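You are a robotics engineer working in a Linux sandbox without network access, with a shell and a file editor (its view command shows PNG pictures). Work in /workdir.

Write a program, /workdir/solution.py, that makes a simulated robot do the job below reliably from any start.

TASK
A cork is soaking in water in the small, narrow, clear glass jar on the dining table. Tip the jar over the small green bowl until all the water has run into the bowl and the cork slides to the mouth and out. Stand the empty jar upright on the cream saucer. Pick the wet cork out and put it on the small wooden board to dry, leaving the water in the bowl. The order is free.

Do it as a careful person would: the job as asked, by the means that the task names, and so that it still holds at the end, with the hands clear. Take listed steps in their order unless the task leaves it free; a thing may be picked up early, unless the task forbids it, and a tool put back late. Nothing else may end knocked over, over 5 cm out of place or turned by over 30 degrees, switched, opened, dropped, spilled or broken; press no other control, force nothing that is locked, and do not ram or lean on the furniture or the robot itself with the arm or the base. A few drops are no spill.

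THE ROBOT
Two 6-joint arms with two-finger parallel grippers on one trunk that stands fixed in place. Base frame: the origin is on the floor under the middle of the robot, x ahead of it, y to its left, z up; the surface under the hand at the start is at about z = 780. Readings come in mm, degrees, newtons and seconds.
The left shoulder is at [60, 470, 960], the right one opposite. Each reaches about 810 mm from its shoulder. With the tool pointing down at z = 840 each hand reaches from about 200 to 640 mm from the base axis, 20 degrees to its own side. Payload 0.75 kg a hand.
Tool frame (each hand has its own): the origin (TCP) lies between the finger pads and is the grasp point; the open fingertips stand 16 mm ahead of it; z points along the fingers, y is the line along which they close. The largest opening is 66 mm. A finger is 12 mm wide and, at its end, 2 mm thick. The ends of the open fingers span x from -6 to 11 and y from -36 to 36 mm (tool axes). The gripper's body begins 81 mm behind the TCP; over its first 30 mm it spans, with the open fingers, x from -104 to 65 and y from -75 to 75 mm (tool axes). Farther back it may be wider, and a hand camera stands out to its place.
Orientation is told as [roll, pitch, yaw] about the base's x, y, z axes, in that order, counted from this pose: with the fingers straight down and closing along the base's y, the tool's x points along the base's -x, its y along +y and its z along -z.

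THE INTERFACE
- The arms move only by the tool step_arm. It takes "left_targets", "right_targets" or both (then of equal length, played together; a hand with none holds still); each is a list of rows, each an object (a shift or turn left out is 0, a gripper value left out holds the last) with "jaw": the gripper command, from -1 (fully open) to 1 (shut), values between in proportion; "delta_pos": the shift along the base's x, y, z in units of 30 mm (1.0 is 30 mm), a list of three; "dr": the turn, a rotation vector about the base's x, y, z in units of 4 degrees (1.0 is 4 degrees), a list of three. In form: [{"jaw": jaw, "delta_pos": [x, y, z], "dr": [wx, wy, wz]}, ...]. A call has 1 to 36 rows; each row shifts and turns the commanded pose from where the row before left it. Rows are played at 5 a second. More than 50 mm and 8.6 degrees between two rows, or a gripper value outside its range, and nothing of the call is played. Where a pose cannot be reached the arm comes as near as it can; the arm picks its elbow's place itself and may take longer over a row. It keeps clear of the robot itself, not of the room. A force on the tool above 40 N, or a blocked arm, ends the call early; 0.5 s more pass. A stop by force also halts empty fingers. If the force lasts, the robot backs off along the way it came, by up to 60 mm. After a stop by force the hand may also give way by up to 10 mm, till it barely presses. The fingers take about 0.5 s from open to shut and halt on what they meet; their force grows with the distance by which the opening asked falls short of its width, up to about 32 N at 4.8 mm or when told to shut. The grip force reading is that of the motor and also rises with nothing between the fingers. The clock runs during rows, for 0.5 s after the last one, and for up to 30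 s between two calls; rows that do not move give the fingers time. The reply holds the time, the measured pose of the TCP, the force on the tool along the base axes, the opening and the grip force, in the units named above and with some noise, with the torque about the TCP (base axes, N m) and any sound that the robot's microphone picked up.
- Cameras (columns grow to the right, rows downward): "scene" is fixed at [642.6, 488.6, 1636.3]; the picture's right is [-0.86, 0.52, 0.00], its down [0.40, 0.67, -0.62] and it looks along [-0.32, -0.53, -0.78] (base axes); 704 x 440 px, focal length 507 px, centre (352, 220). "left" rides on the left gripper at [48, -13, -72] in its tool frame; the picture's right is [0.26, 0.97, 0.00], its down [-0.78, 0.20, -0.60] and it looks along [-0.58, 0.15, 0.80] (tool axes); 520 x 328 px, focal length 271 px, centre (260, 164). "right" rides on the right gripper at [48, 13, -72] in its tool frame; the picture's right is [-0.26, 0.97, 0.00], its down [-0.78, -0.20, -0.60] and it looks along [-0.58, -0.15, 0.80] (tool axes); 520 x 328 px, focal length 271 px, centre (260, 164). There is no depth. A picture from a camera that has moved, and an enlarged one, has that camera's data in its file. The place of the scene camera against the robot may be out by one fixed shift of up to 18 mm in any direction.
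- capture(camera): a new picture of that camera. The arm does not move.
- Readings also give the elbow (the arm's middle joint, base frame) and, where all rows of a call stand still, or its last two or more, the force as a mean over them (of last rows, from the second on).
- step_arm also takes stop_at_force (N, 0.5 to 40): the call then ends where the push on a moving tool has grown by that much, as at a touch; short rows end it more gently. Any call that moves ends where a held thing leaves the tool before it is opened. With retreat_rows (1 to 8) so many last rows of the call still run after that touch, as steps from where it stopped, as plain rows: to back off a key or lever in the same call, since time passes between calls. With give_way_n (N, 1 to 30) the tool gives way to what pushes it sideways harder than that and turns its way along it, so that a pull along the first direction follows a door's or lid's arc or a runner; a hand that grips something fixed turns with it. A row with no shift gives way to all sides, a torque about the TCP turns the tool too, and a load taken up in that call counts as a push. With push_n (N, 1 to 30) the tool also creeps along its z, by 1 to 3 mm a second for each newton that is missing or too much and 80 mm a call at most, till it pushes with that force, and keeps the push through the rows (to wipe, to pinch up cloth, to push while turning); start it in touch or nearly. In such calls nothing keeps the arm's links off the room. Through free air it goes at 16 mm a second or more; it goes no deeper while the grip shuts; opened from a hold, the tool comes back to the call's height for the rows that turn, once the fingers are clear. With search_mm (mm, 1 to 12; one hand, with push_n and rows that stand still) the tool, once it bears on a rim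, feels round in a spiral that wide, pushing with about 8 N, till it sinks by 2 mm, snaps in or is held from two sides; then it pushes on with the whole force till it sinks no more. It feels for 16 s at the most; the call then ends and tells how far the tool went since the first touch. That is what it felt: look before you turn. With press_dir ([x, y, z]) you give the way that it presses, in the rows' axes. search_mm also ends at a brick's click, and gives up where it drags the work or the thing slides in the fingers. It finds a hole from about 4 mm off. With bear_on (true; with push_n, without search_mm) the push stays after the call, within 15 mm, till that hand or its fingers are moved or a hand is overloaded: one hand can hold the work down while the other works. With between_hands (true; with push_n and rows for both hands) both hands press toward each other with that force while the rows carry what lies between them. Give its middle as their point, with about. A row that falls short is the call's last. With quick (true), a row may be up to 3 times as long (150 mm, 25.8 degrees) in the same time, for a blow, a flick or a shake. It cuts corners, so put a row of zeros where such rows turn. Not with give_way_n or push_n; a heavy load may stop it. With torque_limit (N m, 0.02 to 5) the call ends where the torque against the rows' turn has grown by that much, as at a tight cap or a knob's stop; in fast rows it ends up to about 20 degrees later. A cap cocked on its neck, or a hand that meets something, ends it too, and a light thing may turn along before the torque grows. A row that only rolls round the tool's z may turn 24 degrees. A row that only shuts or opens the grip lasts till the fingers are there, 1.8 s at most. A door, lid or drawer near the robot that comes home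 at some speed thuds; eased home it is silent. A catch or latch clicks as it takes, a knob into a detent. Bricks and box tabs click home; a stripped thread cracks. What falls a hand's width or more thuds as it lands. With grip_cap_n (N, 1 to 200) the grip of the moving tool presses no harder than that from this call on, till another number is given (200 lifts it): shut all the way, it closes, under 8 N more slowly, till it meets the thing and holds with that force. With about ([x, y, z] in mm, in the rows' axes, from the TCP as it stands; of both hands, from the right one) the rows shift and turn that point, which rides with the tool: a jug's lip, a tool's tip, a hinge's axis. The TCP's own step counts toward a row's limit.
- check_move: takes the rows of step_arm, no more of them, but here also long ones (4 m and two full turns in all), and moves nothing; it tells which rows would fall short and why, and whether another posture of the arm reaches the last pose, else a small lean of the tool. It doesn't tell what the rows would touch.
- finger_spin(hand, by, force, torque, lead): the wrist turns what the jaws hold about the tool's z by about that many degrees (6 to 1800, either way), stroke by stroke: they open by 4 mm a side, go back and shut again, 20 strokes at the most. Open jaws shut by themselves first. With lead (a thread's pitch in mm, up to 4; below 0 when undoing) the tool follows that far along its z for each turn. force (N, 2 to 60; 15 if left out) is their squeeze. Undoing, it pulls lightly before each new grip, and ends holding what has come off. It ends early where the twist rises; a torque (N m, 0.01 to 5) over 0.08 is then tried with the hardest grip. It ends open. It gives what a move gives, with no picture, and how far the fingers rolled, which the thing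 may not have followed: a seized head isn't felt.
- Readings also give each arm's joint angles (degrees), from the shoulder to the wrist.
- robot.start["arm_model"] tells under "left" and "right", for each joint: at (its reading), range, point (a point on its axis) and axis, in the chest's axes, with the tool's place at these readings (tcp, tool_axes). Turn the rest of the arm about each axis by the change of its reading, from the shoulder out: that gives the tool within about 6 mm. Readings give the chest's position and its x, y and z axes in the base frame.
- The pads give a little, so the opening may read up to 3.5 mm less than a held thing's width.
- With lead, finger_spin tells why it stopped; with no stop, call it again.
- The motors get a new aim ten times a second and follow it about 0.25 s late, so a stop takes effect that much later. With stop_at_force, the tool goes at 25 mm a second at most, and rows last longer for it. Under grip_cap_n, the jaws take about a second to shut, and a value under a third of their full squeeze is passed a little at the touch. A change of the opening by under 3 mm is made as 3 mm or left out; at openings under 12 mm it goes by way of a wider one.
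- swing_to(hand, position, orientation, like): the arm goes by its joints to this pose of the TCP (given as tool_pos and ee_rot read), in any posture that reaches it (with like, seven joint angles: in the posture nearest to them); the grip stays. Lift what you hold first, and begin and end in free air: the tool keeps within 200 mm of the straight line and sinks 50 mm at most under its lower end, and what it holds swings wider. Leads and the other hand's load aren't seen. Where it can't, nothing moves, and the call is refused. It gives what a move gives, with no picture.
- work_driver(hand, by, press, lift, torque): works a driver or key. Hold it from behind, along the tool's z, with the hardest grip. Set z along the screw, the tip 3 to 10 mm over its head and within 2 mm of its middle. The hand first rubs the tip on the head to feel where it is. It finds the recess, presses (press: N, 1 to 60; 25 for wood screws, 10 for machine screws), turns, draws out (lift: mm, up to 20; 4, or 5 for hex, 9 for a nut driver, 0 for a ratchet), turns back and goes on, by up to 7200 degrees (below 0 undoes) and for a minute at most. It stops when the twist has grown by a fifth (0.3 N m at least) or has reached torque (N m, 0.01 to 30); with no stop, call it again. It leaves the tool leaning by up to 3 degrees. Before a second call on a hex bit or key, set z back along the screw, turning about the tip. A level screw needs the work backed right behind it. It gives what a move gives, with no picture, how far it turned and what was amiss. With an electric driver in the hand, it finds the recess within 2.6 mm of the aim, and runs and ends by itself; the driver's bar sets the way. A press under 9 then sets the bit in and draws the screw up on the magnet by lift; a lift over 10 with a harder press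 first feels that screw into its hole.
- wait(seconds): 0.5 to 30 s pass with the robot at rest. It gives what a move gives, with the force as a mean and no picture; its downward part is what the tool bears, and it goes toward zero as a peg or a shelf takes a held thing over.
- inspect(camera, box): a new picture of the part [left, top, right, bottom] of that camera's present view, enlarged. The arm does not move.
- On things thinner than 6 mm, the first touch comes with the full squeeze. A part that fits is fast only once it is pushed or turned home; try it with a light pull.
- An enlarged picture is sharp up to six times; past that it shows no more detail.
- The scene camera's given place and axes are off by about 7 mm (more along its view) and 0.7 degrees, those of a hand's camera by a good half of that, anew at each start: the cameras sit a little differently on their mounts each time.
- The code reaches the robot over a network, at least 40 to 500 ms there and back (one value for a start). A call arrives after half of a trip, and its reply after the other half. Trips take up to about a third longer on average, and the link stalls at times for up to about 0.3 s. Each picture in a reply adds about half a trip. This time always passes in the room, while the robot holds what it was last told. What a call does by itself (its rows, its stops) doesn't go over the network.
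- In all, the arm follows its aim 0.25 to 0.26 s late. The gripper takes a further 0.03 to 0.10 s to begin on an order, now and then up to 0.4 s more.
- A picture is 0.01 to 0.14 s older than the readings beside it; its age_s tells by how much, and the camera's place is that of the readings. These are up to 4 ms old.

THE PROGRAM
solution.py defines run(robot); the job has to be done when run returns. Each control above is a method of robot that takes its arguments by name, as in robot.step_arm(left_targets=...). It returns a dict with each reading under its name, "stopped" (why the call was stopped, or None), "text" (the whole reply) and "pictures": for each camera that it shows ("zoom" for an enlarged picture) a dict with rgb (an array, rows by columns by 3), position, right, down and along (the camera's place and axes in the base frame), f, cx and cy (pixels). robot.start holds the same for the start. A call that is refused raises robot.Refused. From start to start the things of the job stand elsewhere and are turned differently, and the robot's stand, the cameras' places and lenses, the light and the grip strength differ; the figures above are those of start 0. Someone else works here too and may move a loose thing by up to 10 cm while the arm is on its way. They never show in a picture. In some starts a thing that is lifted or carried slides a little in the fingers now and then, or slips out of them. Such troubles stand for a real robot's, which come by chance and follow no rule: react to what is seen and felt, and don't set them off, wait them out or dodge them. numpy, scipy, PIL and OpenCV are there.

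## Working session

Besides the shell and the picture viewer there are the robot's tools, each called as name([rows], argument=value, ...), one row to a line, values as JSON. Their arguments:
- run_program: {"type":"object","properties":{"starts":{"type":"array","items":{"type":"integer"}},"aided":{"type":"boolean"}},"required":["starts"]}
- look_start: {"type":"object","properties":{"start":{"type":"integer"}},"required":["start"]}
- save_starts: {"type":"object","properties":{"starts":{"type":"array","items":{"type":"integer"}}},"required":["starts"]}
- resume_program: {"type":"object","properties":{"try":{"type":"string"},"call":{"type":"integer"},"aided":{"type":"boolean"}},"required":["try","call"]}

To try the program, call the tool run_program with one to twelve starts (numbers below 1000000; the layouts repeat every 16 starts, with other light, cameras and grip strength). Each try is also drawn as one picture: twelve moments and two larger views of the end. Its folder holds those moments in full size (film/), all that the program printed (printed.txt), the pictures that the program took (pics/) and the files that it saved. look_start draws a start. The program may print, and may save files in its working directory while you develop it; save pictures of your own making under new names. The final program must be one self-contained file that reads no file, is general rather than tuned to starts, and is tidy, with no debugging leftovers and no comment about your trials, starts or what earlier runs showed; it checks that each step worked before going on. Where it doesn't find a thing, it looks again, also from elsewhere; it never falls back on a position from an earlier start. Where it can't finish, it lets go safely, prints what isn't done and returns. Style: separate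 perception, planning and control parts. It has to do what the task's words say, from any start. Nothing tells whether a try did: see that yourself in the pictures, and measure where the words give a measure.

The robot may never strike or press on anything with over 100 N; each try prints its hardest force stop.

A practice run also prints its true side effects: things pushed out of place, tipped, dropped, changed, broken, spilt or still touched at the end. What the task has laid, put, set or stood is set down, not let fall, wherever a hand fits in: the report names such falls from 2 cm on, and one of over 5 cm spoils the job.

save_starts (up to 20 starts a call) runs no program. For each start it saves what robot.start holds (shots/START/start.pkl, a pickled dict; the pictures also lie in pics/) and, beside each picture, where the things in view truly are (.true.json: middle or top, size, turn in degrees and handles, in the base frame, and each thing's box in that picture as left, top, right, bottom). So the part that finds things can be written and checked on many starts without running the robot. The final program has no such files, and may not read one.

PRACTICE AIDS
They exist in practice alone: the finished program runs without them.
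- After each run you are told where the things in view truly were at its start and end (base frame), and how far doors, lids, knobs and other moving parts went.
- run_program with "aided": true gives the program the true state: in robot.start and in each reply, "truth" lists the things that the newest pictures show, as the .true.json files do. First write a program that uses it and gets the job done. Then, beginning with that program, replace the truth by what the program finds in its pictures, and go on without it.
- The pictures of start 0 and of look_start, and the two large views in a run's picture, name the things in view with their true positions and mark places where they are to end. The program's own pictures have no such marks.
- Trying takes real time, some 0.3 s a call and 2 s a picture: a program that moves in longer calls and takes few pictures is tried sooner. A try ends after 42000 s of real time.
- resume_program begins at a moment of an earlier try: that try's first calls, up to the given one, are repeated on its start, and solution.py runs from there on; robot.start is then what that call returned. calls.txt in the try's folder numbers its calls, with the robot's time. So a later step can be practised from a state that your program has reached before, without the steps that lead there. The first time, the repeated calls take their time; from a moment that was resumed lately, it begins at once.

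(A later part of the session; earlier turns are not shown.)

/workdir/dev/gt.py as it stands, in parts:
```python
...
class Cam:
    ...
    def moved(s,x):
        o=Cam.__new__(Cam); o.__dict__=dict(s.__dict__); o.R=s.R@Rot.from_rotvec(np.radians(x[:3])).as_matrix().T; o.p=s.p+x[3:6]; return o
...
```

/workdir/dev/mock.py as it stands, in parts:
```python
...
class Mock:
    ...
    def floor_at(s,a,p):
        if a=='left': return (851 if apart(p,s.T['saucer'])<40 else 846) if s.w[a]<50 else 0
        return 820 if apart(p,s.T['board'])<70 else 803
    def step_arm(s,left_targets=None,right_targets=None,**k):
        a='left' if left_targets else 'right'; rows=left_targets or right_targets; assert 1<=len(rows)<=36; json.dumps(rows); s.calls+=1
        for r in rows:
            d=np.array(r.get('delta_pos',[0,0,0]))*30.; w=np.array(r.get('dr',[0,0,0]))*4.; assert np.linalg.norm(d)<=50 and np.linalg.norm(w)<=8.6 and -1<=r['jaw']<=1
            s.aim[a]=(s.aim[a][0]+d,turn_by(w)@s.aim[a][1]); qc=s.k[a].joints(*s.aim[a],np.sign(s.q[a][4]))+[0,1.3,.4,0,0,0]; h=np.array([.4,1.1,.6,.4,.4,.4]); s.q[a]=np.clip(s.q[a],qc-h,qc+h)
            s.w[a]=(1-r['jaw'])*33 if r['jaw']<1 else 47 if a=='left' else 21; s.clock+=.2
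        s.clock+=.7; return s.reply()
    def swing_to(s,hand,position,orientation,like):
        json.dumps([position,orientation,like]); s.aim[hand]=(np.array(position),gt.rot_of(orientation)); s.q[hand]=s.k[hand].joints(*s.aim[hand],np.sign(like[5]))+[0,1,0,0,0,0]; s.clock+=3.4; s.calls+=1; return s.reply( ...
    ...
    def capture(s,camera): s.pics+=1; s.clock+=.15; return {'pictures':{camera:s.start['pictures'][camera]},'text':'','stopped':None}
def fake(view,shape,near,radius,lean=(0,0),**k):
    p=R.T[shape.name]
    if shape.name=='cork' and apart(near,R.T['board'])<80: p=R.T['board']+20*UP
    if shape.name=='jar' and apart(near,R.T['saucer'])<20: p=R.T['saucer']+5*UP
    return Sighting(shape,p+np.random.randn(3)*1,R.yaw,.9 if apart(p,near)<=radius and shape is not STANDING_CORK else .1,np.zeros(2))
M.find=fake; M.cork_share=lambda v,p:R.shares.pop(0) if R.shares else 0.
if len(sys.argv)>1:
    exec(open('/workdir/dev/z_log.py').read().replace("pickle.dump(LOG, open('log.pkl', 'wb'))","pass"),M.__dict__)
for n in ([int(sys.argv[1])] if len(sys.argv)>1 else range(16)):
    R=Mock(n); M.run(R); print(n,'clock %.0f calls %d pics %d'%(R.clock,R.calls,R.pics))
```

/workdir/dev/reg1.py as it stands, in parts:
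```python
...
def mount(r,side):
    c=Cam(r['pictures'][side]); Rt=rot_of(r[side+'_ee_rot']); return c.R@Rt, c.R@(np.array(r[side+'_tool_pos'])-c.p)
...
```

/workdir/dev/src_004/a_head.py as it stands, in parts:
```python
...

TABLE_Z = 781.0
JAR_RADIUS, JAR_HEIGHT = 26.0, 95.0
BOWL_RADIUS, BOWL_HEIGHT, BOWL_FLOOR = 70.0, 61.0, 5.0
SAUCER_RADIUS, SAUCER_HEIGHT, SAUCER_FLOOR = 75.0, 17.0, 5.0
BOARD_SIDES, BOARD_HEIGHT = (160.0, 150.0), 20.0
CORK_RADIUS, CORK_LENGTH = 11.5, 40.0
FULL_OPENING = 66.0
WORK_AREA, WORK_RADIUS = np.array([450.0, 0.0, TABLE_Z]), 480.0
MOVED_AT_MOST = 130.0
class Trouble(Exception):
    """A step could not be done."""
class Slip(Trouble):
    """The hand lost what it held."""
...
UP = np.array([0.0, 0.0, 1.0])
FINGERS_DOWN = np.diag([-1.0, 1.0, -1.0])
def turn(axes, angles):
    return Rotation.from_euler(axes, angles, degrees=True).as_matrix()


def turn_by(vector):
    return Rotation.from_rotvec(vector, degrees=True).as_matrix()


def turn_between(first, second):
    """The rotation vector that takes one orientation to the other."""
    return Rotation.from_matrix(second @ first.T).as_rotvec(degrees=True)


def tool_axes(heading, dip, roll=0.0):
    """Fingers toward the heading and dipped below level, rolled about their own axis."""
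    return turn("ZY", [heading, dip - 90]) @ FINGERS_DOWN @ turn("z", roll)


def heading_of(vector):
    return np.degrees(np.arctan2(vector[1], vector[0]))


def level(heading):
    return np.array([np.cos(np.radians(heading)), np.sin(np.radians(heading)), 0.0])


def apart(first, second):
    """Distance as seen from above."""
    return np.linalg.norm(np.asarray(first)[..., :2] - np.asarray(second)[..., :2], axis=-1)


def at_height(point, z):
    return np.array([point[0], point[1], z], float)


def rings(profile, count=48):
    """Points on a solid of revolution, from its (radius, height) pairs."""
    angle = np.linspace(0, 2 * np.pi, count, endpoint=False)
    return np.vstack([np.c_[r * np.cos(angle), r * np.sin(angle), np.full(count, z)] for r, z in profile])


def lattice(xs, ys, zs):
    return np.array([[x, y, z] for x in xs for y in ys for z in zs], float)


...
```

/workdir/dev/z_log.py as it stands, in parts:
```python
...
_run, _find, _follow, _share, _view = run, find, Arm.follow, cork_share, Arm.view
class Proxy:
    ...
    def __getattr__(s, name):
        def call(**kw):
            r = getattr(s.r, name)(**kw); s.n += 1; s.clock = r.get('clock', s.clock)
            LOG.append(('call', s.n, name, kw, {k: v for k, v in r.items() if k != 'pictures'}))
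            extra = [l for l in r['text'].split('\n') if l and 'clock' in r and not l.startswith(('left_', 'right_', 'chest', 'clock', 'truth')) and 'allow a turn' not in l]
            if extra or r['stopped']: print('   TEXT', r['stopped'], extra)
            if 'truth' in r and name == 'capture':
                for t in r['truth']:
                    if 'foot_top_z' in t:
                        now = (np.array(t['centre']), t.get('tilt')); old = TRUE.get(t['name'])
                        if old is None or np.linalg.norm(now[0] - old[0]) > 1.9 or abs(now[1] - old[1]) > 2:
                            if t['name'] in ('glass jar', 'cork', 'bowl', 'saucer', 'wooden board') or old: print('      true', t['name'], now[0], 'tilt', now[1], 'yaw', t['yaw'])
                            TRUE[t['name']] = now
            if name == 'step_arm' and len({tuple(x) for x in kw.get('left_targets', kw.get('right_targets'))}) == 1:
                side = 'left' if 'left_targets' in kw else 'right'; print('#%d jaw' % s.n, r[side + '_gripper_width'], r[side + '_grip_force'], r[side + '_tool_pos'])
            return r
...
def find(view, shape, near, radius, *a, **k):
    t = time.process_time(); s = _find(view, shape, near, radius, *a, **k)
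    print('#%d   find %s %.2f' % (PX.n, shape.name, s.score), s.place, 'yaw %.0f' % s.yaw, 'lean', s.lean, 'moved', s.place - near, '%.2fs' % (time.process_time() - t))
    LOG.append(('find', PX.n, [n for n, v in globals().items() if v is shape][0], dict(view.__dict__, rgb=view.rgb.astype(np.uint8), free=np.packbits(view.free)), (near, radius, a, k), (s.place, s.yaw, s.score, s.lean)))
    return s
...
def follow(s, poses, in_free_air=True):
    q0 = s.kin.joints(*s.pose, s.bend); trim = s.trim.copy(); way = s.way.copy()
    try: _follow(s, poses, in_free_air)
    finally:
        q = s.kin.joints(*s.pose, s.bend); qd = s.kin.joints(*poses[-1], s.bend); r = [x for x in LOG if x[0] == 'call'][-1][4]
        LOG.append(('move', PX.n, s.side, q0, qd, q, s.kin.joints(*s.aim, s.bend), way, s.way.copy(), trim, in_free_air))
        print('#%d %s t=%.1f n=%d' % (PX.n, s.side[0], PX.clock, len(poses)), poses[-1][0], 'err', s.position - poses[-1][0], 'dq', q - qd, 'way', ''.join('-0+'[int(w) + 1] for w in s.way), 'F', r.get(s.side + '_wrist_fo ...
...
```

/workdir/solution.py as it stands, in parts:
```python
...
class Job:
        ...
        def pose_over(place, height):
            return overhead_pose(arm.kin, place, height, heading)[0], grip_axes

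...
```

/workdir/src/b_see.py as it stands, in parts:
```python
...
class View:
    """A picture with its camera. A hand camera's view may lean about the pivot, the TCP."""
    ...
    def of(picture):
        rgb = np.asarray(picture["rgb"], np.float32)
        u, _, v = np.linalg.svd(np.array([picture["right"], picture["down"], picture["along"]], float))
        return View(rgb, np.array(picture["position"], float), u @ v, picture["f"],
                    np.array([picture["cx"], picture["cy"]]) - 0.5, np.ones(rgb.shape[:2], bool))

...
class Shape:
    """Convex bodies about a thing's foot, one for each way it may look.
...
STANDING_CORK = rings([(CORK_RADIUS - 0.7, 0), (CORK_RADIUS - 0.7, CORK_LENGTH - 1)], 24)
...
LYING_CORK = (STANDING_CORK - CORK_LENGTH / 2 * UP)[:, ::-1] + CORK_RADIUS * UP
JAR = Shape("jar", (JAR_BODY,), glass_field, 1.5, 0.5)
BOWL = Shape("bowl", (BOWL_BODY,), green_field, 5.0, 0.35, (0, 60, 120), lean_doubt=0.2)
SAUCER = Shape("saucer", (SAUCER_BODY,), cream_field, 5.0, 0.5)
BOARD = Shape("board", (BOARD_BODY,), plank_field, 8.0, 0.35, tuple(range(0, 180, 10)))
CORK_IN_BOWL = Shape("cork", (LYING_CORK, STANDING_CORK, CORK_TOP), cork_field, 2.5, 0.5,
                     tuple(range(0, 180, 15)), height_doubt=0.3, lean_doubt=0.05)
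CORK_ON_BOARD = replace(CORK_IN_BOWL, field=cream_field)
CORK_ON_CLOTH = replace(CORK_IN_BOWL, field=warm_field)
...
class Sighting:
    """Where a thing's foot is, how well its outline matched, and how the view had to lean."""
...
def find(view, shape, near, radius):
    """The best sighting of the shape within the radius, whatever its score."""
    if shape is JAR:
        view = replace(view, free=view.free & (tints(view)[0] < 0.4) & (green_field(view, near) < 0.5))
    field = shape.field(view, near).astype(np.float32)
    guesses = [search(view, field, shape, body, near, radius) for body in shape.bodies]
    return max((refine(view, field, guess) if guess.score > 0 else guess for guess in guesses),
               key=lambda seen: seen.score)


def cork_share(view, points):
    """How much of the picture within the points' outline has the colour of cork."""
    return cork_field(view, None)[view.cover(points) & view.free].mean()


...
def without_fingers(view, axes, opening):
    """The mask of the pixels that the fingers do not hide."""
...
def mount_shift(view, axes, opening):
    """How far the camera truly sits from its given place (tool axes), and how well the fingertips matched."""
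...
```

View /workdir/dev/m0.png

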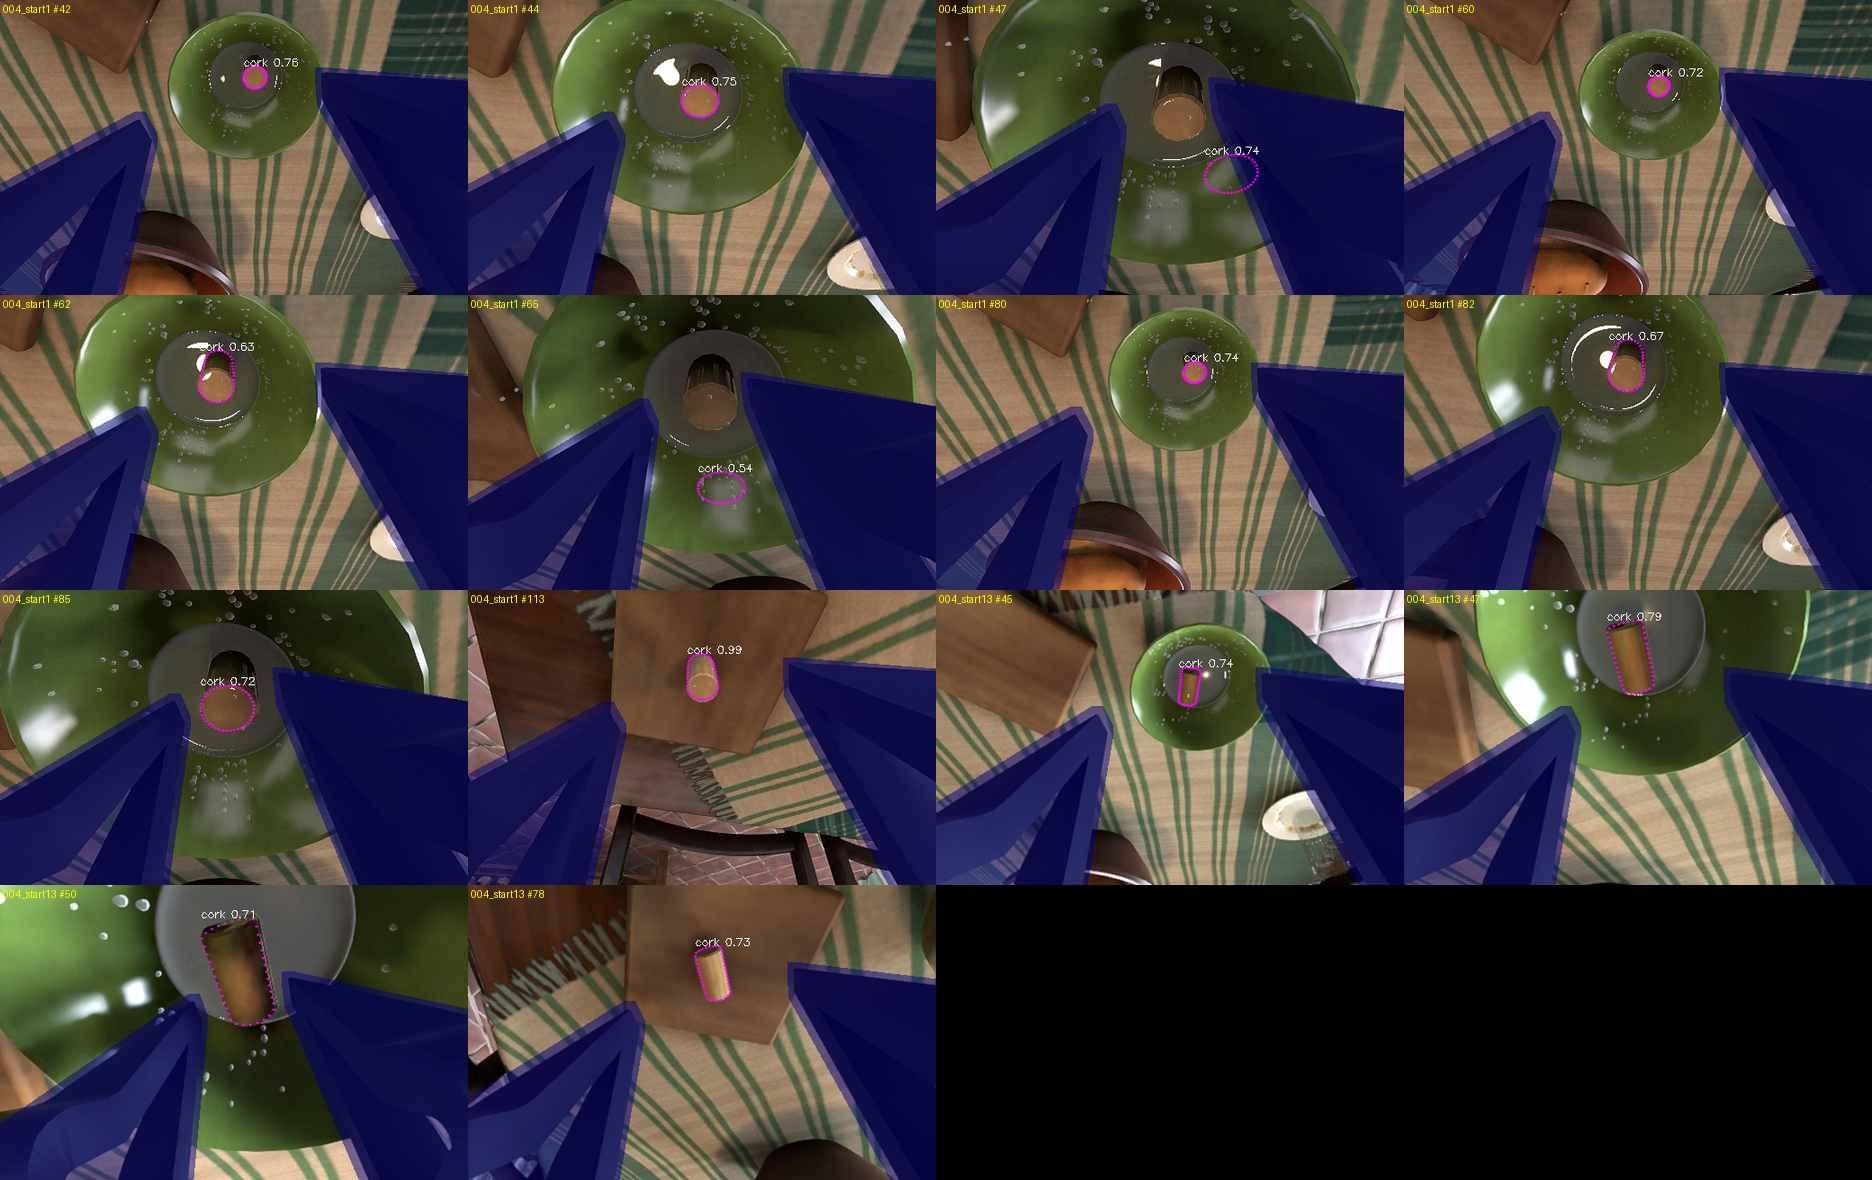

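```bash
cd /workdir && cat > src/c_plan.py <<'E'


# ======================================================================== planning

class Kinematics:
    """One six-joint arm in closed form. The bend is the sign of the wrist's pitch."""
    LEVEL = tool_axes(0, 0)

    def __init__(self, start, side):
        model = start["arm_model"][side]
        point = np.array(model["point"])
        upper_arm, outward = point[3] - point[1], level(heading_of(model["tcp"] - point[1]))
        self.shoulder = point[1] + start["chest position"]
        self.upper = np.linalg.norm(upper_arm)
        self.fore = np.linalg.norm(point[5] - point[3])
        self.hand = np.linalg.norm(model["tcp"] - point[5])
        self.crank = np.degrees(np.arctan2(upper_arm @ outward, upper_arm[2])) - model["at"][1]
        self.mirror = -np.sign(model["axis"][0][2])
        self.signs = np.array([-self.mirror, 1, 1, -self.mirror, 1, -self.mirror])
        self.limits = np.delete(model["range"], 2, axis=0)

    def bearing(self, place):
        return heading_of(place - self.shoulder)

    def wrist(self, position, axes):
        return position - self.hand * axes[:, 2] - self.shoulder

    def spare_reach(self, position, axes):
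        return self.upper + self.fore - np.linalg.norm(self.wrist(position, axes))

    def joints(self, position, axes, bend):
        """The joint angles for a pose, or for the nearest one when it is too far."""
        wrist = self.wrist(position, axes)
        span = np.linalg.norm(wrist)
        yaw, chord = heading_of(wrist), np.degrees(np.arccos(wrist[2] / span))
        at_shoulder, at_wrist = (np.degrees(np.arccos(np.clip((a * a + span ** 2 - b * b) / (2 * a * span), -1, 1)))
                                 for a, b in ((self.upper, self.fore), (self.fore, self.upper)))
        rest = turn("ZY", [yaw, chord + at_wrist - 90]).T @ axes @ self.LEVEL.T
        wrist_angles = np.degrees([np.arctan2(bend * rest[1, 0], -bend * rest[2, 0]),
                                   bend * np.arccos(np.clip(rest[0, 0], -1, 1)),
                                   np.arctan2(bend * rest[0, 1], bend * rest[0, 2])])
        arm_angles = [yaw, chord - at_shoulder - self.crank, at_shoulder + at_wrist + self.crank]
        return np.r_[arm_angles, wrist_angles] * self.signs

    def pose(self, joints):
        q = joints * self.signs
        upper, fore = turn("ZY", [q[0], q[1] + self.crank - 90]), turn("ZY", [q[0], q[1] + q[2] - 90])
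        axes = fore @ turn("XYX", q[3:]) @ self.LEVEL
        return self.shoulder + self.upper * upper[:, 0] + self.fore * fore[:, 0] + self.hand * axes[:, 2], axes

    def slack(self, position, axes, bend):
        """How far a pose is from joint limits, a straight wrist and a stretched elbow; below 0 is out of reach."""
        joints = self.joints(position, axes, bend)
        return min((joints - self.limits[:, 0]).min(), (self.limits[:, 1] - joints).min(),
                   abs(joints[4]) - 5, (self.spare_reach(position, axes) - 3) / 3)

    def paced(self, postures, slowness=1):
        """Postures for the rows after the first. A nearly straight elbow reads its friction as force: go slowly."""
        rows = []
        for before, after in zip(postures, postures[1:]):
            elbow_step = max(1.5, (min(before[2], after[2]) - self.crank) / 10)
            count = slowness * (1 + int(max(abs(after[2] - before[2]) / elbow_step, abs(after - before).max() / 12)))
            rows.extend(np.linspace(before, after, count + 1)[1:])
        return rows


JAR_BEND, CORK_BEND = -1, 1
JAR_DIP, JAR_GRIP_HEIGHT = 35.0, 67.0
SWERVES = (20, 25, 30, 15, 35, 12, 40, 50)
CORK_OPENING = 40.0
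FINGERTIP = 16.0
EASY_SPARE_REACH, EASY_SLACK = 32.0, 9.0

GRIPPER_BODY = np.vstack([lattice([-25, 25], np.linspace(-75, 75, 7), [-81, -111]),
                          lattice([-95, -60], [-24, 0, 24], [-81]), lattice([-104], [-24, 0, 24], [-102, -111]),
                          lattice([45, 65], [-30, 0, 30], [-66, -81, -111])])
JAR_IN_HAND = tool_axes(0, JAR_DIP, 180)


def held_jar(radius=JAR_RADIUS, low=0.0, high=JAR_HEIGHT):
    """Points on the gripped jar, in tool axes."""
    return (rings([(radius, z) for z in np.linspace(low, high, 5)], 16) - JAR_GRIP_HEIGHT * UP) @ JAR_IN_HAND


def hand_points(opening):
    """Points on the fingers' backs and the gripper's body, in tool axes."""
    fingers = [lattice(np.interp(z, [-57, FINGERTIP], [24, 6]) * np.array([-1, 1]),
                       (opening / 2 + np.interp(z, [-57, FINGERTIP], [29, 2])) * np.array([-1, 1]), [z])
               for z in np.linspace(FINGERTIP, -57, 6)]
    return np.vstack(fingers + [GRIPPER_BODY])


def headroom(points, things):
    """The least height of the points over the table and the things, which are taken a little wider."""
    ground = np.zeros(len(points))
    for thing in things:
        radius, height = apart(thing.body, 0 * UP).max(), thing.body[:, 2].max()
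        ground = np.maximum(ground, np.interp(apart(points, thing.place), [radius + 15, radius + 40], [height, 0]))
    return (points[:, 2] - TABLE_Z - ground).min()


def drawn_in(kin, position, axes, most):
    """The position, brought nearer to the shoulder till the elbow is well bent."""
    back = np.clip(EASY_SPARE_REACH - kin.spare_reach(position, axes), 0, most)
    return position - back * level(heading_of(kin.wrist(position, axes)))


def jar_axes(kin, place, swerve, dip=JAR_DIP, roll=0.0):
    """The side grip, camera uppermost. The swerve from the shoulder's bearing keeps the wrist bent.

    Rolling tips the jar's mouth away from the robot, so that its foot swings over the table's free edge.
    """
    return tool_axes(kin.bearing(place) - kin.mirror * swerve, dip, 180 - kin.mirror * roll)


def upright_jar_pose(kin, foot, height, things):
    """The hand's pose that much over its grip on a jar standing at the foot."""
    position = foot + JAR_GRIP_HEIGHT * UP

    def merit(swerve):
        axes = jar_axes(kin, foot, swerve)
        slack = min(kin.slack(position + lift * UP, axes, JAR_BEND) for lift in (0, 100))
        return min(slack, headroom(hand_points(FULL_OPENING) @ axes.T + position, things) - 5, EASY_SLACK)

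    axes = jar_axes(kin, foot, max(SWERVES, key=merit))
    return drawn_in(kin, position + height * UP, axes, max(0.0, height - 60)), axes


def pour_pose(kin, bowl, swerve, roll, last_dip):
    """The lowest safe pose at that roll with the jar's lip near the middle of the bowl."""
    dip = np.interp(roll, [60, 175], [JAR_DIP, last_dip])
    axes = jar_axes(kin, bowl.place, swerve, dip, roll)
    jar_up = axes @ JAR_IN_HAND[2]
    tilt = np.arccos(min(1.0, jar_up[2]))
    flow = level(heading_of(jar_axes(kin, bowl.place, swerve, dip, max(roll, 60)) @ JAR_IN_HAND[2]))
    lip = (JAR_HEIGHT - JAR_GRIP_HEIGHT) * jar_up + JAR_RADIUS * (flow * np.cos(tilt) - UP * np.sin(tilt))
    position = bowl.place + flow * np.interp(np.degrees(tilt), [0, 70], [JAR_RADIUS, -10]) - lip + 90 * UP
    position = drawn_in(kin, position, axes, np.interp(np.degrees(tilt), [0, 65, 110], [60, 20, 12]))
    points = np.vstack([hand_points(2 * JAR_RADIUS), held_jar()]) @ axes.T + position
    rim_error = bowl.place[2] - TABLE_Z
    return position + (22 + rim_error - headroom(points, [bowl])) * UP, axes


def pour_path(kin, bowl, last_dip):
    """Poses, one for each row, that turn the jar mouth down: slowly while the water runs."""
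    def slack(swerve):
        return min(min(kin.slack(*pour_pose(kin, bowl, swerve, roll, last_dip), JAR_BEND)
                       for roll in np.linspace(0, 175, 8)), EASY_SLACK)

    swerve = max(SWERVES, key=slack)
    if slack(swerve) < 0:
        raise Trouble("the bowl is out of reach for pouring")
    rolls = np.r_[np.arange(0, 70, 7), np.arange(70, 130, 3), np.linspace(130, 175, 10)]
    return [pour_pose(kin, bowl, swerve, roll, last_dip) for roll in rolls]


def steep_axes(kin, place, heading):
    """Fingers down with the tool's x against the heading, tilted away from the shoulder as the reach needs."""
    for tilt in range(0, 45, 3):
        axes = turn_by(level(kin.bearing(place) - 90) * tilt) @ tool_axes(heading, 90)
        if min(kin.slack(place + lift * UP, axes, CORK_BEND) for lift in (0, 130)) > EASY_SLACK:
            break
    return axes


def overhead_pose(kin, place, height, axes=None):
    """A pose that much over the place, drawn back so that the fingers do not hide it."""
    axes = steep_axes(kin, place, kin.bearing(place)) if axes is None else axes
    position = place + height * UP + level(heading_of(axes[:, 0])) * 0.4 * max(0.0, height - 60)
    return drawn_in(kin, position, axes, max(0.0, height - 100)), axes


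def cork_axes(kin, cork, heading):
    """The fingers close across a lying cork; of its two ends, the one nearer to the heading is taken."""
    if cork.body is LYING_CORK:
        heading += (cork.yaw - heading + 90) % 180 - 90
    return steep_axes(kin, cork.place, heading)


def cork_grip_point(cork, axes, bowl):
    """A point under the cork's top; in the bowl, shifted inward as far as the inner finger can spare."""
    point = at_height(cork.place, cork.points()[:, 2].max() - 12)
    if cork.shape is not CORK_IN_BOWL or cork.body is not LYING_CORK:
        return point
    along, across = (level(heading_of(axes[:, k])) for k in (0, 1))
    inward, play = bowl.place - point, CORK_OPENING / 2 - CORK_RADIUS - 5
    return point + across * np.clip(inward @ across / 4, -play, play) + along * np.clip(inward @ along / 4, -4, 4)


def straight(start, end, speed):
    """Poses, one for each row, that ease along a straight line. The speed is in mm for a row."""
    shift, twist = end[0] - start[0], turn_between(start[1], end[1])
    count = int(np.ceil(max(np.linalg.norm(shift), 5 * np.linalg.norm(twist), 1.0) / speed))
    shares = np.sin(np.arange(1, count + 1) / count * np.pi / 2) ** 2
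    return [(start[0] + share * shift, turn_by(share * twist) @ start[1]) for share in shares]
E
cat > src/d_control.py <<'E'


# ======================================================================== control

JOINT_PLAY = np.array([0.07, 1.0, 0.36, 0.0, 0.0, 0.0])


class Arm:
    """One arm with its gripper and camera.

    Each joint is aimed past its goal: by its play in the way it is going, to overcome friction,
    and by a trim that is learned from where the last free move ended.
    """

    def __init__(self, robot, side):
        self.robot, self.side = robot, side
        self.kin = Kinematics(robot.start, side)
        self.read(robot.start)
        self.aim = self.goal = self.pose
        self.way, self.trim = np.zeros(6), np.zeros(6)
        self.jaw = -1.0
        self.held_width = self.taken_at = None
        camera = View.of(robot.start["pictures"][side])
        self.camera_place, self.camera_axes = self.axes.T @ (camera.position - self.position), camera.axes @ self.axes
        self.camera_shift, self.camera_score = np.zeros(3), 0.6

    @property
    def pose(self):
        return self.position, self.axes

    @property
    def joints(self):
        return self.kin.joints(*self.pose, self.bend)

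    @property
    def holding(self):
        return self.held_width is not None

    def read(self, reply):
        self.position = np.array(reply[f"{self.side}_tool_pos"], float)
        self.axes = turn("xyz", reply[f"{self.side}_ee_rot"]) @ FINGERS_DOWN
        self.opening = reply[f"{self.side}_gripper_width"]
        self.bend = 1 if reply[f"{self.side}_joint angles"][5] >= 0 else -1

    # ---------------------------------------------------------------- moving

    def rows_along(self, postures):
        rows, passed = [], self.joints
        for joints in postures:
            moving = np.abs(joints - passed) > 0.1
            self.way = np.where(moving, np.sign(joints - passed), self.way)
            passed = np.where(moving, joints, passed)
            aim = self.kin.pose(joints + self.trim + self.way * JOINT_PLAY)
            shift, twist = aim[0] - self.aim[0], turn_between(self.aim[1], aim[1])
            count = 1 + int(max(np.linalg.norm(shift) / 49, np.linalg.norm(twist) / 8.5))
            rows += [{"jaw": self.jaw, "delta_pos": list(shift / count / 30), "dr": list(twist / count / 4)}] * count
            self.aim = aim
        return rows + [{"jaw": self.jaw}]

    def play(self, rows, **options):
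        """Tells whether all the rows were played."""
        for first in range(0, len(rows), 36):
            reply = self.robot.step_arm(**{f"{self.side}_targets": rows[first:first + 36]}, **options)
            self.read(reply)
            if reply["stopped"]:
                self.aim = self.pose
                self.read(self.robot.step_arm(**{f"{self.side}_targets": [{"jaw": self.jaw}] * 5}))
            if self.holding and self.opening < self.held_width - 6:
                self.held_width = None
                raise Slip(f"the {self.side} hand lost its hold")
            if reply["stopped"]:
                return False
        return True

    def follow(self, poses, in_free_air=True):
        """Tells whether the arm got through. In free air a stop is put down to friction, and it goes on slowly."""
        if min(self.kin.slack(*pose, self.bend) for pose in poses) < -1:
            raise Trouble(f"the {self.side} arm cannot reach that far")
        postures = [self.kin.joints(*pose, self.bend) for pose in poses]
        self.goal = poses[-1]
        for slowness in (1, 2, 3) if in_free_air else (1,):
            if self.play(self.rows_along(self.kin.paced([self.joints] + postures, slowness))):
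                self.trim += np.clip(postures[-1] - self.joints, -2, 2) * in_free_air
                return True
            postures = postures[np.linalg.norm(np.array(postures) - self.joints, axis=1).argmin():]
        if in_free_air:
            raise Trouble(f"the {self.side} arm is blocked")
        return False

    def move(self, position, axes, speed=28.0):
        self.follow(straight(self.pose, (position, axes), speed))

    def rise(self, z):
        if self.position[2] < z - 8:
            self.move(drawn_in(self.kin, at_height(self.position, z), self.axes, 10.0), self.axes, 16.0)

    def travel(self, position, axes, bend):
        """Go to a pose in free air, by way of the joints if the wrist has to bend the other way."""
        if bend != self.bend:
            self.rise(TABLE_Z + 240)
            self.swing(at_height(position, max(position[2], TABLE_Z + 240)), axes, bend)
        self.rise(position[2] - 40)
        if bend == self.bend and np.linalg.norm(position - self.position) + angle_between(self.axes, axes) > 20:
            self.move(position, axes)

    def swing(self, position, axes, bend):
        joints, before = self.kin.joints(position, axes, bend), self.joints
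        angles = Rotation.from_matrix(axes @ FINGERS_DOWN).as_euler("xyz", degrees=True)
        try:
            reply = self.robot.swing_to(hand=self.side, position=list(position), orientation=list(angles),
                                        like=list(np.insert(joints, 2, 0.0)))
        except self.robot.Refused as refusal:
            raise Trouble(f"the {self.side} arm cannot swing there") from refusal
        self.read(reply)
        if reply["stopped"] or self.bend != bend:
            self.aim = self.pose
            raise Trouble(f"the {self.side} arm did not finish its swing")
        self.aim = self.goal = position, axes
        self.way = np.sign(joints - before)
        self.trim = joints - self.joints - self.way * JOINT_PLAY

    def descend(self, position, axes):
        """Line up over the goal, then go straight down."""
        for _ in range(3):
            if apart(position, self.position) < 2.5 and angle_between(self.axes, axes) < 3:
                break
            self.move(at_height(position, max(position[2], self.position[2] - 3)), axes)
        if not self.follow(straight(self.pose, (position, axes), 9.0), in_free_air=False):
            raise Trouble(f"the {self.side} hand met something on its way down")

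    def touch_down(self, lowest_z):
        """Sink in short steps till the hand no longer follows. Tells whether it touched."""
        position, axes = self.goal
        least_lag = self.position[2] - position[2]
        while position[2] > lowest_z + 0.5:
            position = at_height(position, max(position[2] - 4, lowest_z))
            if not self.follow([(position, axes)], in_free_air=False):
                return True
            least_lag = min(least_lag, self.position[2] - position[2])
            if self.position[2] - position[2] > least_lag + 3.0:
                return True
        return False

    # ---------------------------------------------------------------- the gripper

    def open(self, opening=FULL_OPENING):
        self.held_width, jaw = None, 1 - 2 * opening / FULL_OPENING
        if jaw != self.jaw:
            self.jaw = jaw
            self.play([{"jaw": jaw}] * 3)

    def grip(self, force, width):
        """Shut the fingers on something of that width."""
        self.jaw = 1.0
        self.play([{"jaw": self.jaw}] * 3, grip_cap_n=force)
        if not width - 8 < self.opening < width + 4:
            raise Trouble(f"the {self.side} hand missed its grip")
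        self.held_width, self.taken_at = self.opening, self.pose

    def let_go(self, opening):
        """Open, and draw the fingers out backward and up."""
        self.open(opening)
        if self.position[2] < TABLE_Z + 120:
            self.move(self.position - 45 * self.axes[:, 2] + 15 * UP, self.axes, 12.0)
        self.rise(TABLE_Z + 170)

    def set_down(self, position, axes, opening):
        """Lower what is held till it rests, which should be near that pose, and let go."""
        self.descend(position + 12 * UP, axes)
        if not self.touch_down(position[2] - 25):
            raise Trouble(f"nothing was felt under the {self.side} hand")
        self.let_go(opening)

    # ---------------------------------------------------------------- the camera

    def view(self):
        """A picture from the hand. The open fingers in it tell how the camera sits on its mount."""
        view = View.of(self.robot.capture(camera=self.side)["pictures"][self.side])
        axes = view.axes.T @ self.camera_axes
        view.pivot = view.position - axes @ self.camera_place
        if self.camera_score < 0.93 and self.opening > FULL_OPENING - 2:
            shift, score = mount_shift(view, axes, self.opening)
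            if score > self.camera_score:
                self.camera_shift, self.camera_score = shift, score
        view.position = view.position + axes @ self.camera_shift
        view.free = without_fingers(view, axes, self.opening)
        return view
E
python - <<'E'
p='/workdir/src/a_head.py'; s=open(p).read()
s=s.replace('''def tool_axes(''','''def angle_between(first, second):
    return np.linalg.norm(turn_between(first, second))


def tool_axes(''')
open(p,'w').write(s)
E
```

```text
(no output)
```

```bash
cd /workdir && cat > src/e_job.py <<'E'


# ======================================================================== the job

LOOKOUT_HEIGHT = 200.0
JAR_FORCE, CORK_FORCE = 30.0, 15.0


class Job:
    """The steps of the job. Each looks before it acts, checks what came of it and can be begun again."""

    def __init__(self, robot):
        self.robot = robot
        self.jar_arm, self.cork_arm = Arm(robot, "left"), Arm(robot, "right")
        scene = View.of(robot.start["pictures"]["scene"])
        self.things = {shape: find(scene, shape, WORK_AREA, WORK_RADIUS) for shape in (BOWL, SAUCER, BOARD)}
        self.jar_place = (self.things[BOWL].place + self.things[SAUCER].place) / 2
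        self.cork = None
        self.tipped = False

    # ---------------------------------------------------------------- looking

    def lookouts(self, shape, near, height):
        """Places and heights to look from: over the place, where the scene camera points to, then all around."""
        yield near, height
        if height < LOOKOUT_HEIGHT - 30:
            yield near, LOOKOUT_HEIGHT
        if shape in self.things:
            seen = find(View.of(self.robot.capture(camera="scene")["pictures"]["scene"]), shape, WORK_AREA, WORK_RADIUS)
            if seen.sure:
                yield seen.place, LOOKOUT_HEIGHT
        for radius in (90, 220):
            for heading in range(0, 360, 60):
                place = near + radius * level(heading)
                if place[0] > TABLE_EDGE_X:
                    yield place, LOOKOUT_HEIGHT

    def seek(self, arm, bend, pose_over, shape, near, first_height):
        for place, height in self.lookouts(shape, near, first_height):
            pose = pose_over(place, height)
            if arm.kin.slack(*pose, bend) > 0:
                arm.travel(*pose, bend)
                seen = find(arm.view(), shape, place, MOVED_AT_MOST)
                if seen.sure:
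                    return seen
        raise Trouble(f"the {shape.name} was not found")

    def approach(self, arm, bend, pose_over, shape, near, heights):
        """Come down over a thing, looking at each height, and start over if it has moved."""
        for _ in range(4):
            seen = self.seek(arm, bend, pose_over, shape, near, heights[0])
            for height in heights[1:]:
                arm.move(*pose_over(seen.place, height))
                closer = find(arm.view(), shape, seen.place, MOVED_AT_MOST)
                if not closer.sure or apart(closer.place, seen.place) > 30:
                    near = at_height(closer.place if closer.sure else seen.place, near[2])
                    break
                seen = closer
            else:
                return seen
        raise Trouble(f"the {shape.name} could not be kept in sight")

    def visit(self, arm, bend, pose_over, shape, heights):
        """Approach the bowl, the saucer or the board, and note where it is."""
        near = at_height(self.things[shape].place, TABLE_Z)
        self.things[shape] = self.approach(arm, bend, pose_over, shape, near, heights)
        return self.things[shape]

    # ---------------------------------------------------------------- the jar

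    def jar_pose(self, foot, height):
        return upright_jar_pose(self.jar_arm.kin, foot, height, self.things.values())

    def hold_jar(self):
        arm = self.jar_arm
        if not arm.holding:
            arm.let_go(FULL_OPENING)
            near = at_height(self.jar_place, TABLE_Z)
            self.jar_place = self.approach(arm, JAR_BEND, self.jar_pose, JAR, near, (180, 105, 60)).place
            arm.descend(*self.jar_pose(self.jar_place, 0))
            arm.grip(JAR_FORCE, 2 * JAR_RADIUS)
        arm.rise(TABLE_Z + JAR_GRIP_HEIGHT + 110)

    def cork_in_jar(self):
        view = self.jar_arm.view()
        return cork_share(view, held_jar(JAR_RADIUS - 5, 5, 40) @ self.jar_arm.axes.T + view.pivot)

    def pour(self):
        arm = self.jar_arm
        self.hold_jar()
        for last_dip in (6.0, -5.0, -12.0):
            bowl = self.visit(arm, JAR_BEND, self.jar_pose, BOWL, (115, 100))
            cork_before = self.cork_in_jar()
            path = pour_path(arm.kin, bowl, last_dip)
            arm.follow(straight(arm.pose, path[0], 20.0) + path[1:8])
            again = find(arm.view(), BOWL, bowl.place, MOVED_AT_MOST)
            arm.follow(path[8:22])
            self.tipped = True
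            arm.follow(path[22:] + path[-1:] * 9)
            arm.follow([(position + 10 * UP, axes) for position, axes in path[:10:-2] + path[10::-1]])
            if self.cork_in_jar() < max(0.05, cork_before / 2):
                return
        raise Trouble("the cork does not leave the jar")

    def stand_jar(self):
        arm = self.jar_arm
        self.hold_jar()
        saucer = self.visit(arm, JAR_BEND, self.jar_pose, SAUCER, (115, 75))
        self.jar_place = saucer.place + SAUCER_FLOOR * UP
        arm.set_down(*self.jar_pose(self.jar_place, 0), FULL_OPENING)
        if not find(arm.view(), JAR_ON_SAUCER, self.jar_place, 20).sure:
            raise Trouble("the jar is not seen standing on the saucer")

    # ---------------------------------------------------------------- the cork

    def cork_pose(self, place, height):
        """Over the place; a held cork keeps the orientation in which it lay."""
        arm = self.cork_arm
        return overhead_pose(arm.kin, place, height, arm.taken_at[1] if arm.holding else None)

    def cork_on(self, shape, floor, cork_shape, radius):
        support = self.visit(self.cork_arm, CORK_BEND, self.cork_pose, shape, (190, 130))
        return find(self.cork_arm.view(), cork_shape, support.place + floor * UP, radius)

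    def locate_cork(self):
        """In the bowl, else on the board, else on the cloth around where the hand was."""
        near = at_height(self.cork_arm.position if self.cork else self.things[BOWL].place, TABLE_Z)
        for where in ((BOWL, BOWL_FLOOR, CORK_IN_BOWL, 45), (BOARD, BOARD_HEIGHT, CORK_ON_BOARD, 70)):
            cork = self.cork_on(*where)
            if cork.sure:
                return cork
        return self.seek(self.cork_arm, CORK_BEND, self.cork_pose, CORK_ON_CLOTH, near, LOOKOUT_HEIGHT)

    def hold_cork(self):
        arm = self.cork_arm
        if not arm.holding:
            arm.let_go(max(arm.opening, CORK_OPENING))
            arm.open()
            cork = self.locate_cork()
            axes = cork_axes(arm.kin, cork, arm.kin.bearing(cork.place))
            for height in (80, 33):
                arm.move(*overhead_pose(arm.kin, cork.place, np.ptp(np.r_[0, cork.body[:, 2]]) + height, axes))
                cork, before = find(arm.view(), cork.shape, cork.place, 40), cork
                if not cork.sure or apart(cork.place, before.place) > 25:
                    raise Trouble("the cork could not be kept in sight")
                axes = cork_axes(arm.kin, cork, heading_of(-axes[:, 0]))
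                arm.open(CORK_OPENING)
            self.cork = cork
            point = cork_grip_point(cork, axes, self.things[BOWL])
            arm.descend(point + 14 * UP, axes)
            if arm.touch_down(point[2]):
                arm.follow([(at_height(point, arm.position[2]), axes)], in_free_air=False)
            arm.grip(CORK_FORCE, 2 * CORK_RADIUS)
        arm.rise(TABLE_Z + 125)

    def dry_cork(self):
        arm = self.cork_arm
        self.hold_cork()
        board = self.visit(arm, CORK_BEND, self.cork_pose, BOARD, (150, 130))
        top, (taken_at, axes) = board.place + BOARD_HEIGHT * UP, arm.taken_at
        arm.set_down(top + (taken_at[2] - self.cork.place[2]) * UP, axes, CORK_OPENING)
        arm.open()
        if not self.cork_on(BOARD, BOARD_HEIGHT, CORK_ON_BOARD, 70).sure:
            raise Trouble("the cork is not seen on the board")

    # ---------------------------------------------------------------- the whole

    def clear(self, arm, bend, pose_over, opening):
        """Put back whatever the hand still holds, and take the hand out of the way."""
        if arm.holding:
            position, axes = arm.taken_at
            arm.travel(position + 120 * UP, axes, bend)
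            arm.set_down(position, axes, opening)
        arm.let_go(max(arm.opening, opening))
        rest = at_height(arm.kin.shoulder + 440 * level(-12 * arm.kin.mirror), TABLE_Z)
        arm.travel(*pose_over(rest, LOOKOUT_HEIGHT if bend == JAR_BEND else 260), bend)

    def clear_jar_arm(self):
        self.clear(self.jar_arm, JAR_BEND, self.jar_pose, FULL_OPENING)

    def clear_cork_arm(self):
        self.clear(self.cork_arm, CORK_BEND, self.cork_pose, CORK_OPENING)


def attempt(step, tries):
    """Tells whether the step worked in that many tries."""
    for _ in range(tries):
        try:
            step()
            return True
        except Trouble as trouble:
            print(f"Trouble: {trouble}.")
    return False


def run(robot):
    job = Job(robot)
    attempt(job.clear_cork_arm, 2)
    done = {"pour the water and the cork into the bowl": attempt(job.pour, 4),
            "stand the jar on the saucer": attempt(job.stand_jar, 4),
            "clear the left hand": attempt(job.clear_jar_arm, 2),
            "put the cork on the board": job.tipped and attempt(job.dry_cork, 6),
            "clear the right hand": attempt(job.clear_cork_arm, 2)}
    for step, worked in done.items():
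        print(f"{'Done' if worked else 'NOT DONE'}: {step}.")
E
python - <<'E'
p='/workdir/src/a_head.py'; s=open(p).read()
s=s.replace("TABLE_Z = 781.0\n","TABLE_Z, TABLE_EDGE_X = 781.0, 260.0\n")
open(p,'w').write(s)
p='/workdir/src/b_see.py'; s=open(p).read()
s=s.replace("    if shape is JAR:","    if shape.field is glass_field:")
s=s.replace("BOWL = Shape(","JAR_ON_SAUCER = replace(JAR, least_score=0.35)\nBOWL = Shape(")
open(p,'w').write(s)
p='/workdir/dev/z_log.py'; s=open(p).read()
s=s.replace("""s.place, 'yaw %.0f' % s.yaw, 'lean', s.lean,""","""'b%d' % bi, s.place, 'yaw %.0f' % s.yaw, 'lean', np.array(s.lean),""")
s=s.replace("s = _find(view, shape, near, radius, *a, **k)\n","s = _find(view, shape, near, radius, *a, **k); bi = [i for i, b in enumerate(shape.bodies) if b is s.body][0]\n")
s=s.replace("(s.place, s.yaw, s.score, s.lean)))","(s.place, s.yaw, s.score, s.lean, bi)))")
s=s.replace("    try: _follow(s, poses, in_free_air)","    try: return _follow(s, poses, in_free_air)")
s=s.replace("if 'truth' in r and name == 'capture':","if 'truth' in r:")
open(p,'w').write(s)
p='/workdir/dev/mock.py'; s=open(p).read()
s=s.replace("return Sighting(shape,p+np.random.randn(3)*1,R.yaw,.9 if apart(p,near)<=radius and shape is not STANDING_CORK else .1,np.zeros(2))","return Sighting(shape,shape.bodies[0],p+np.random.randn(3)*1,R.yaw,.9 if apart(p,near)<=radius else .1,np.zeros(2))")
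s=s.replace("h=np.array([.4,1.1,.6,.4,.4,.4])","h=np.array([.1,1.1,.4,.1,.1,.1])").replace("(851 if apart(p,s.T['saucer'])<40 else 846)","(853 if apart(p,s.T['saucer'])<40 else 848)")
s=s.replace("R=Mock(n); M.run(R);","R=Mock(n); M.print=print if len(sys.argv)>1 else lambda *a:None if a[0].startswith('Done') else print(*a); M.run(R);")
open(p,'w').write(s)
E
cd dev && python mock.py && python mock.py 8 | cut -c1-170
```

```text
Traceback (most recent call last):
  File "/workdir/dev/mock.py", line 2, in <module>
    from common import *
  File "/workdir/dev/common.py", line 6, in <module>
    exec(compile(''.join(open(f).read() for f in sorted(glob.glob('/workdir/src/*.py'))),'S.py','exec'),S.__dict__)
    ~~~~^^^^^^^^^^^^^^^^^^^^^^^^^^^^^^^^^^^^^^^^^^^^^^^^^^^^^^^^^^^^^^^^^^^^^^^^^^^^^^^^^^^^^^^^^^^^^^^^^^^^^^^^^^^
  File "S.py", line 241, in <module>
NameError: name 'CORK_IN_BOWL' is not defined
```

```bash
cd /workdir && python - <<'E'
p='/workdir/src/b_see.py'; s=open(p).read()
s=s.replace("CORK_IN_JAR_ON_SAUCER = replace(JAR, least_score=0.35)\nBOWL = Shape(","CORK_IN_BOWL = Shape(")
open(p,'w').write(s)
E
grep -n "Shape(\|replace(JAR" src/b_see.py; cd dev && python mock.py && python mock.py 8 | cut -c1-170
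```

```text
142:JAR = Shape("jar", (JAR_BODY,), glass_field, 1.5, 0.5)
143:JAR_ON_SAUCER = replace(JAR, least_score=0.35)
144:BOWL = Shape("bowl", (BOWL_BODY,), green_field, 5.0, 0.35, (0, 60, 120), lean_doubt=0.2)
145:SAUCER = Shape("saucer", (SAUCER_BODY,), cream_field, 5.0, 0.5)
146:BOARD = Shape("board", (BOARD_BODY,), plank_field, 8.0, 0.35, tuple(range(0, 180, 10)))
147:CORK_IN_BOWL = Shape("cork", (LYING_CORK, STANDING_CORK, CORK_TOP), cork_field, 2.5, 0.5,
0 clock 114 calls 59 pics 21
1 clock 112 calls 58 pics 21
2 clock 114 calls 57 pics 21Traceback (most recent call last):
  File "/workdir/dev/mock.py", line 40, in <module>
    R=Mock(n); M.print=print if len(sys.argv)>1 else lambda *a:None if a[0].startswith('Done') else print(*a); M.run(R); print(n,'clock %.0f calls %d pics %d'%(R.clock,R.calls,R.pics))
                                                                                                               ~~~~~^^^
  File "S.py", line 976, in run
  File "S.py", line 967, in attempt
  File "S.py", line 960, in clear_cork_arm
  File "S.py", line 952, in clear
  File "S.py", line 753, in let_go
  File "S.py", line 741, in open
  File "S.py", line 654, in play
  File "/workdir/dev/mock.py", line 23, in step_arm
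    d=np.array(r.get('delta_pos',[0,0,0]))*30.; w=np.array(r.get('dr',[0,0,0]))*4.; assert np.linalg.norm(d)<=50 and np.linalg.norm(w)<=8.6 and -1<=r['jaw']<=1
                                                                                           ^^^^^^^^^^^^^^^^^^^^^^^^^^^^^^^^^^^^^^^^^^^^^^^^^^^^^^^^^^^^^^^^^^^^
AssertionError
```

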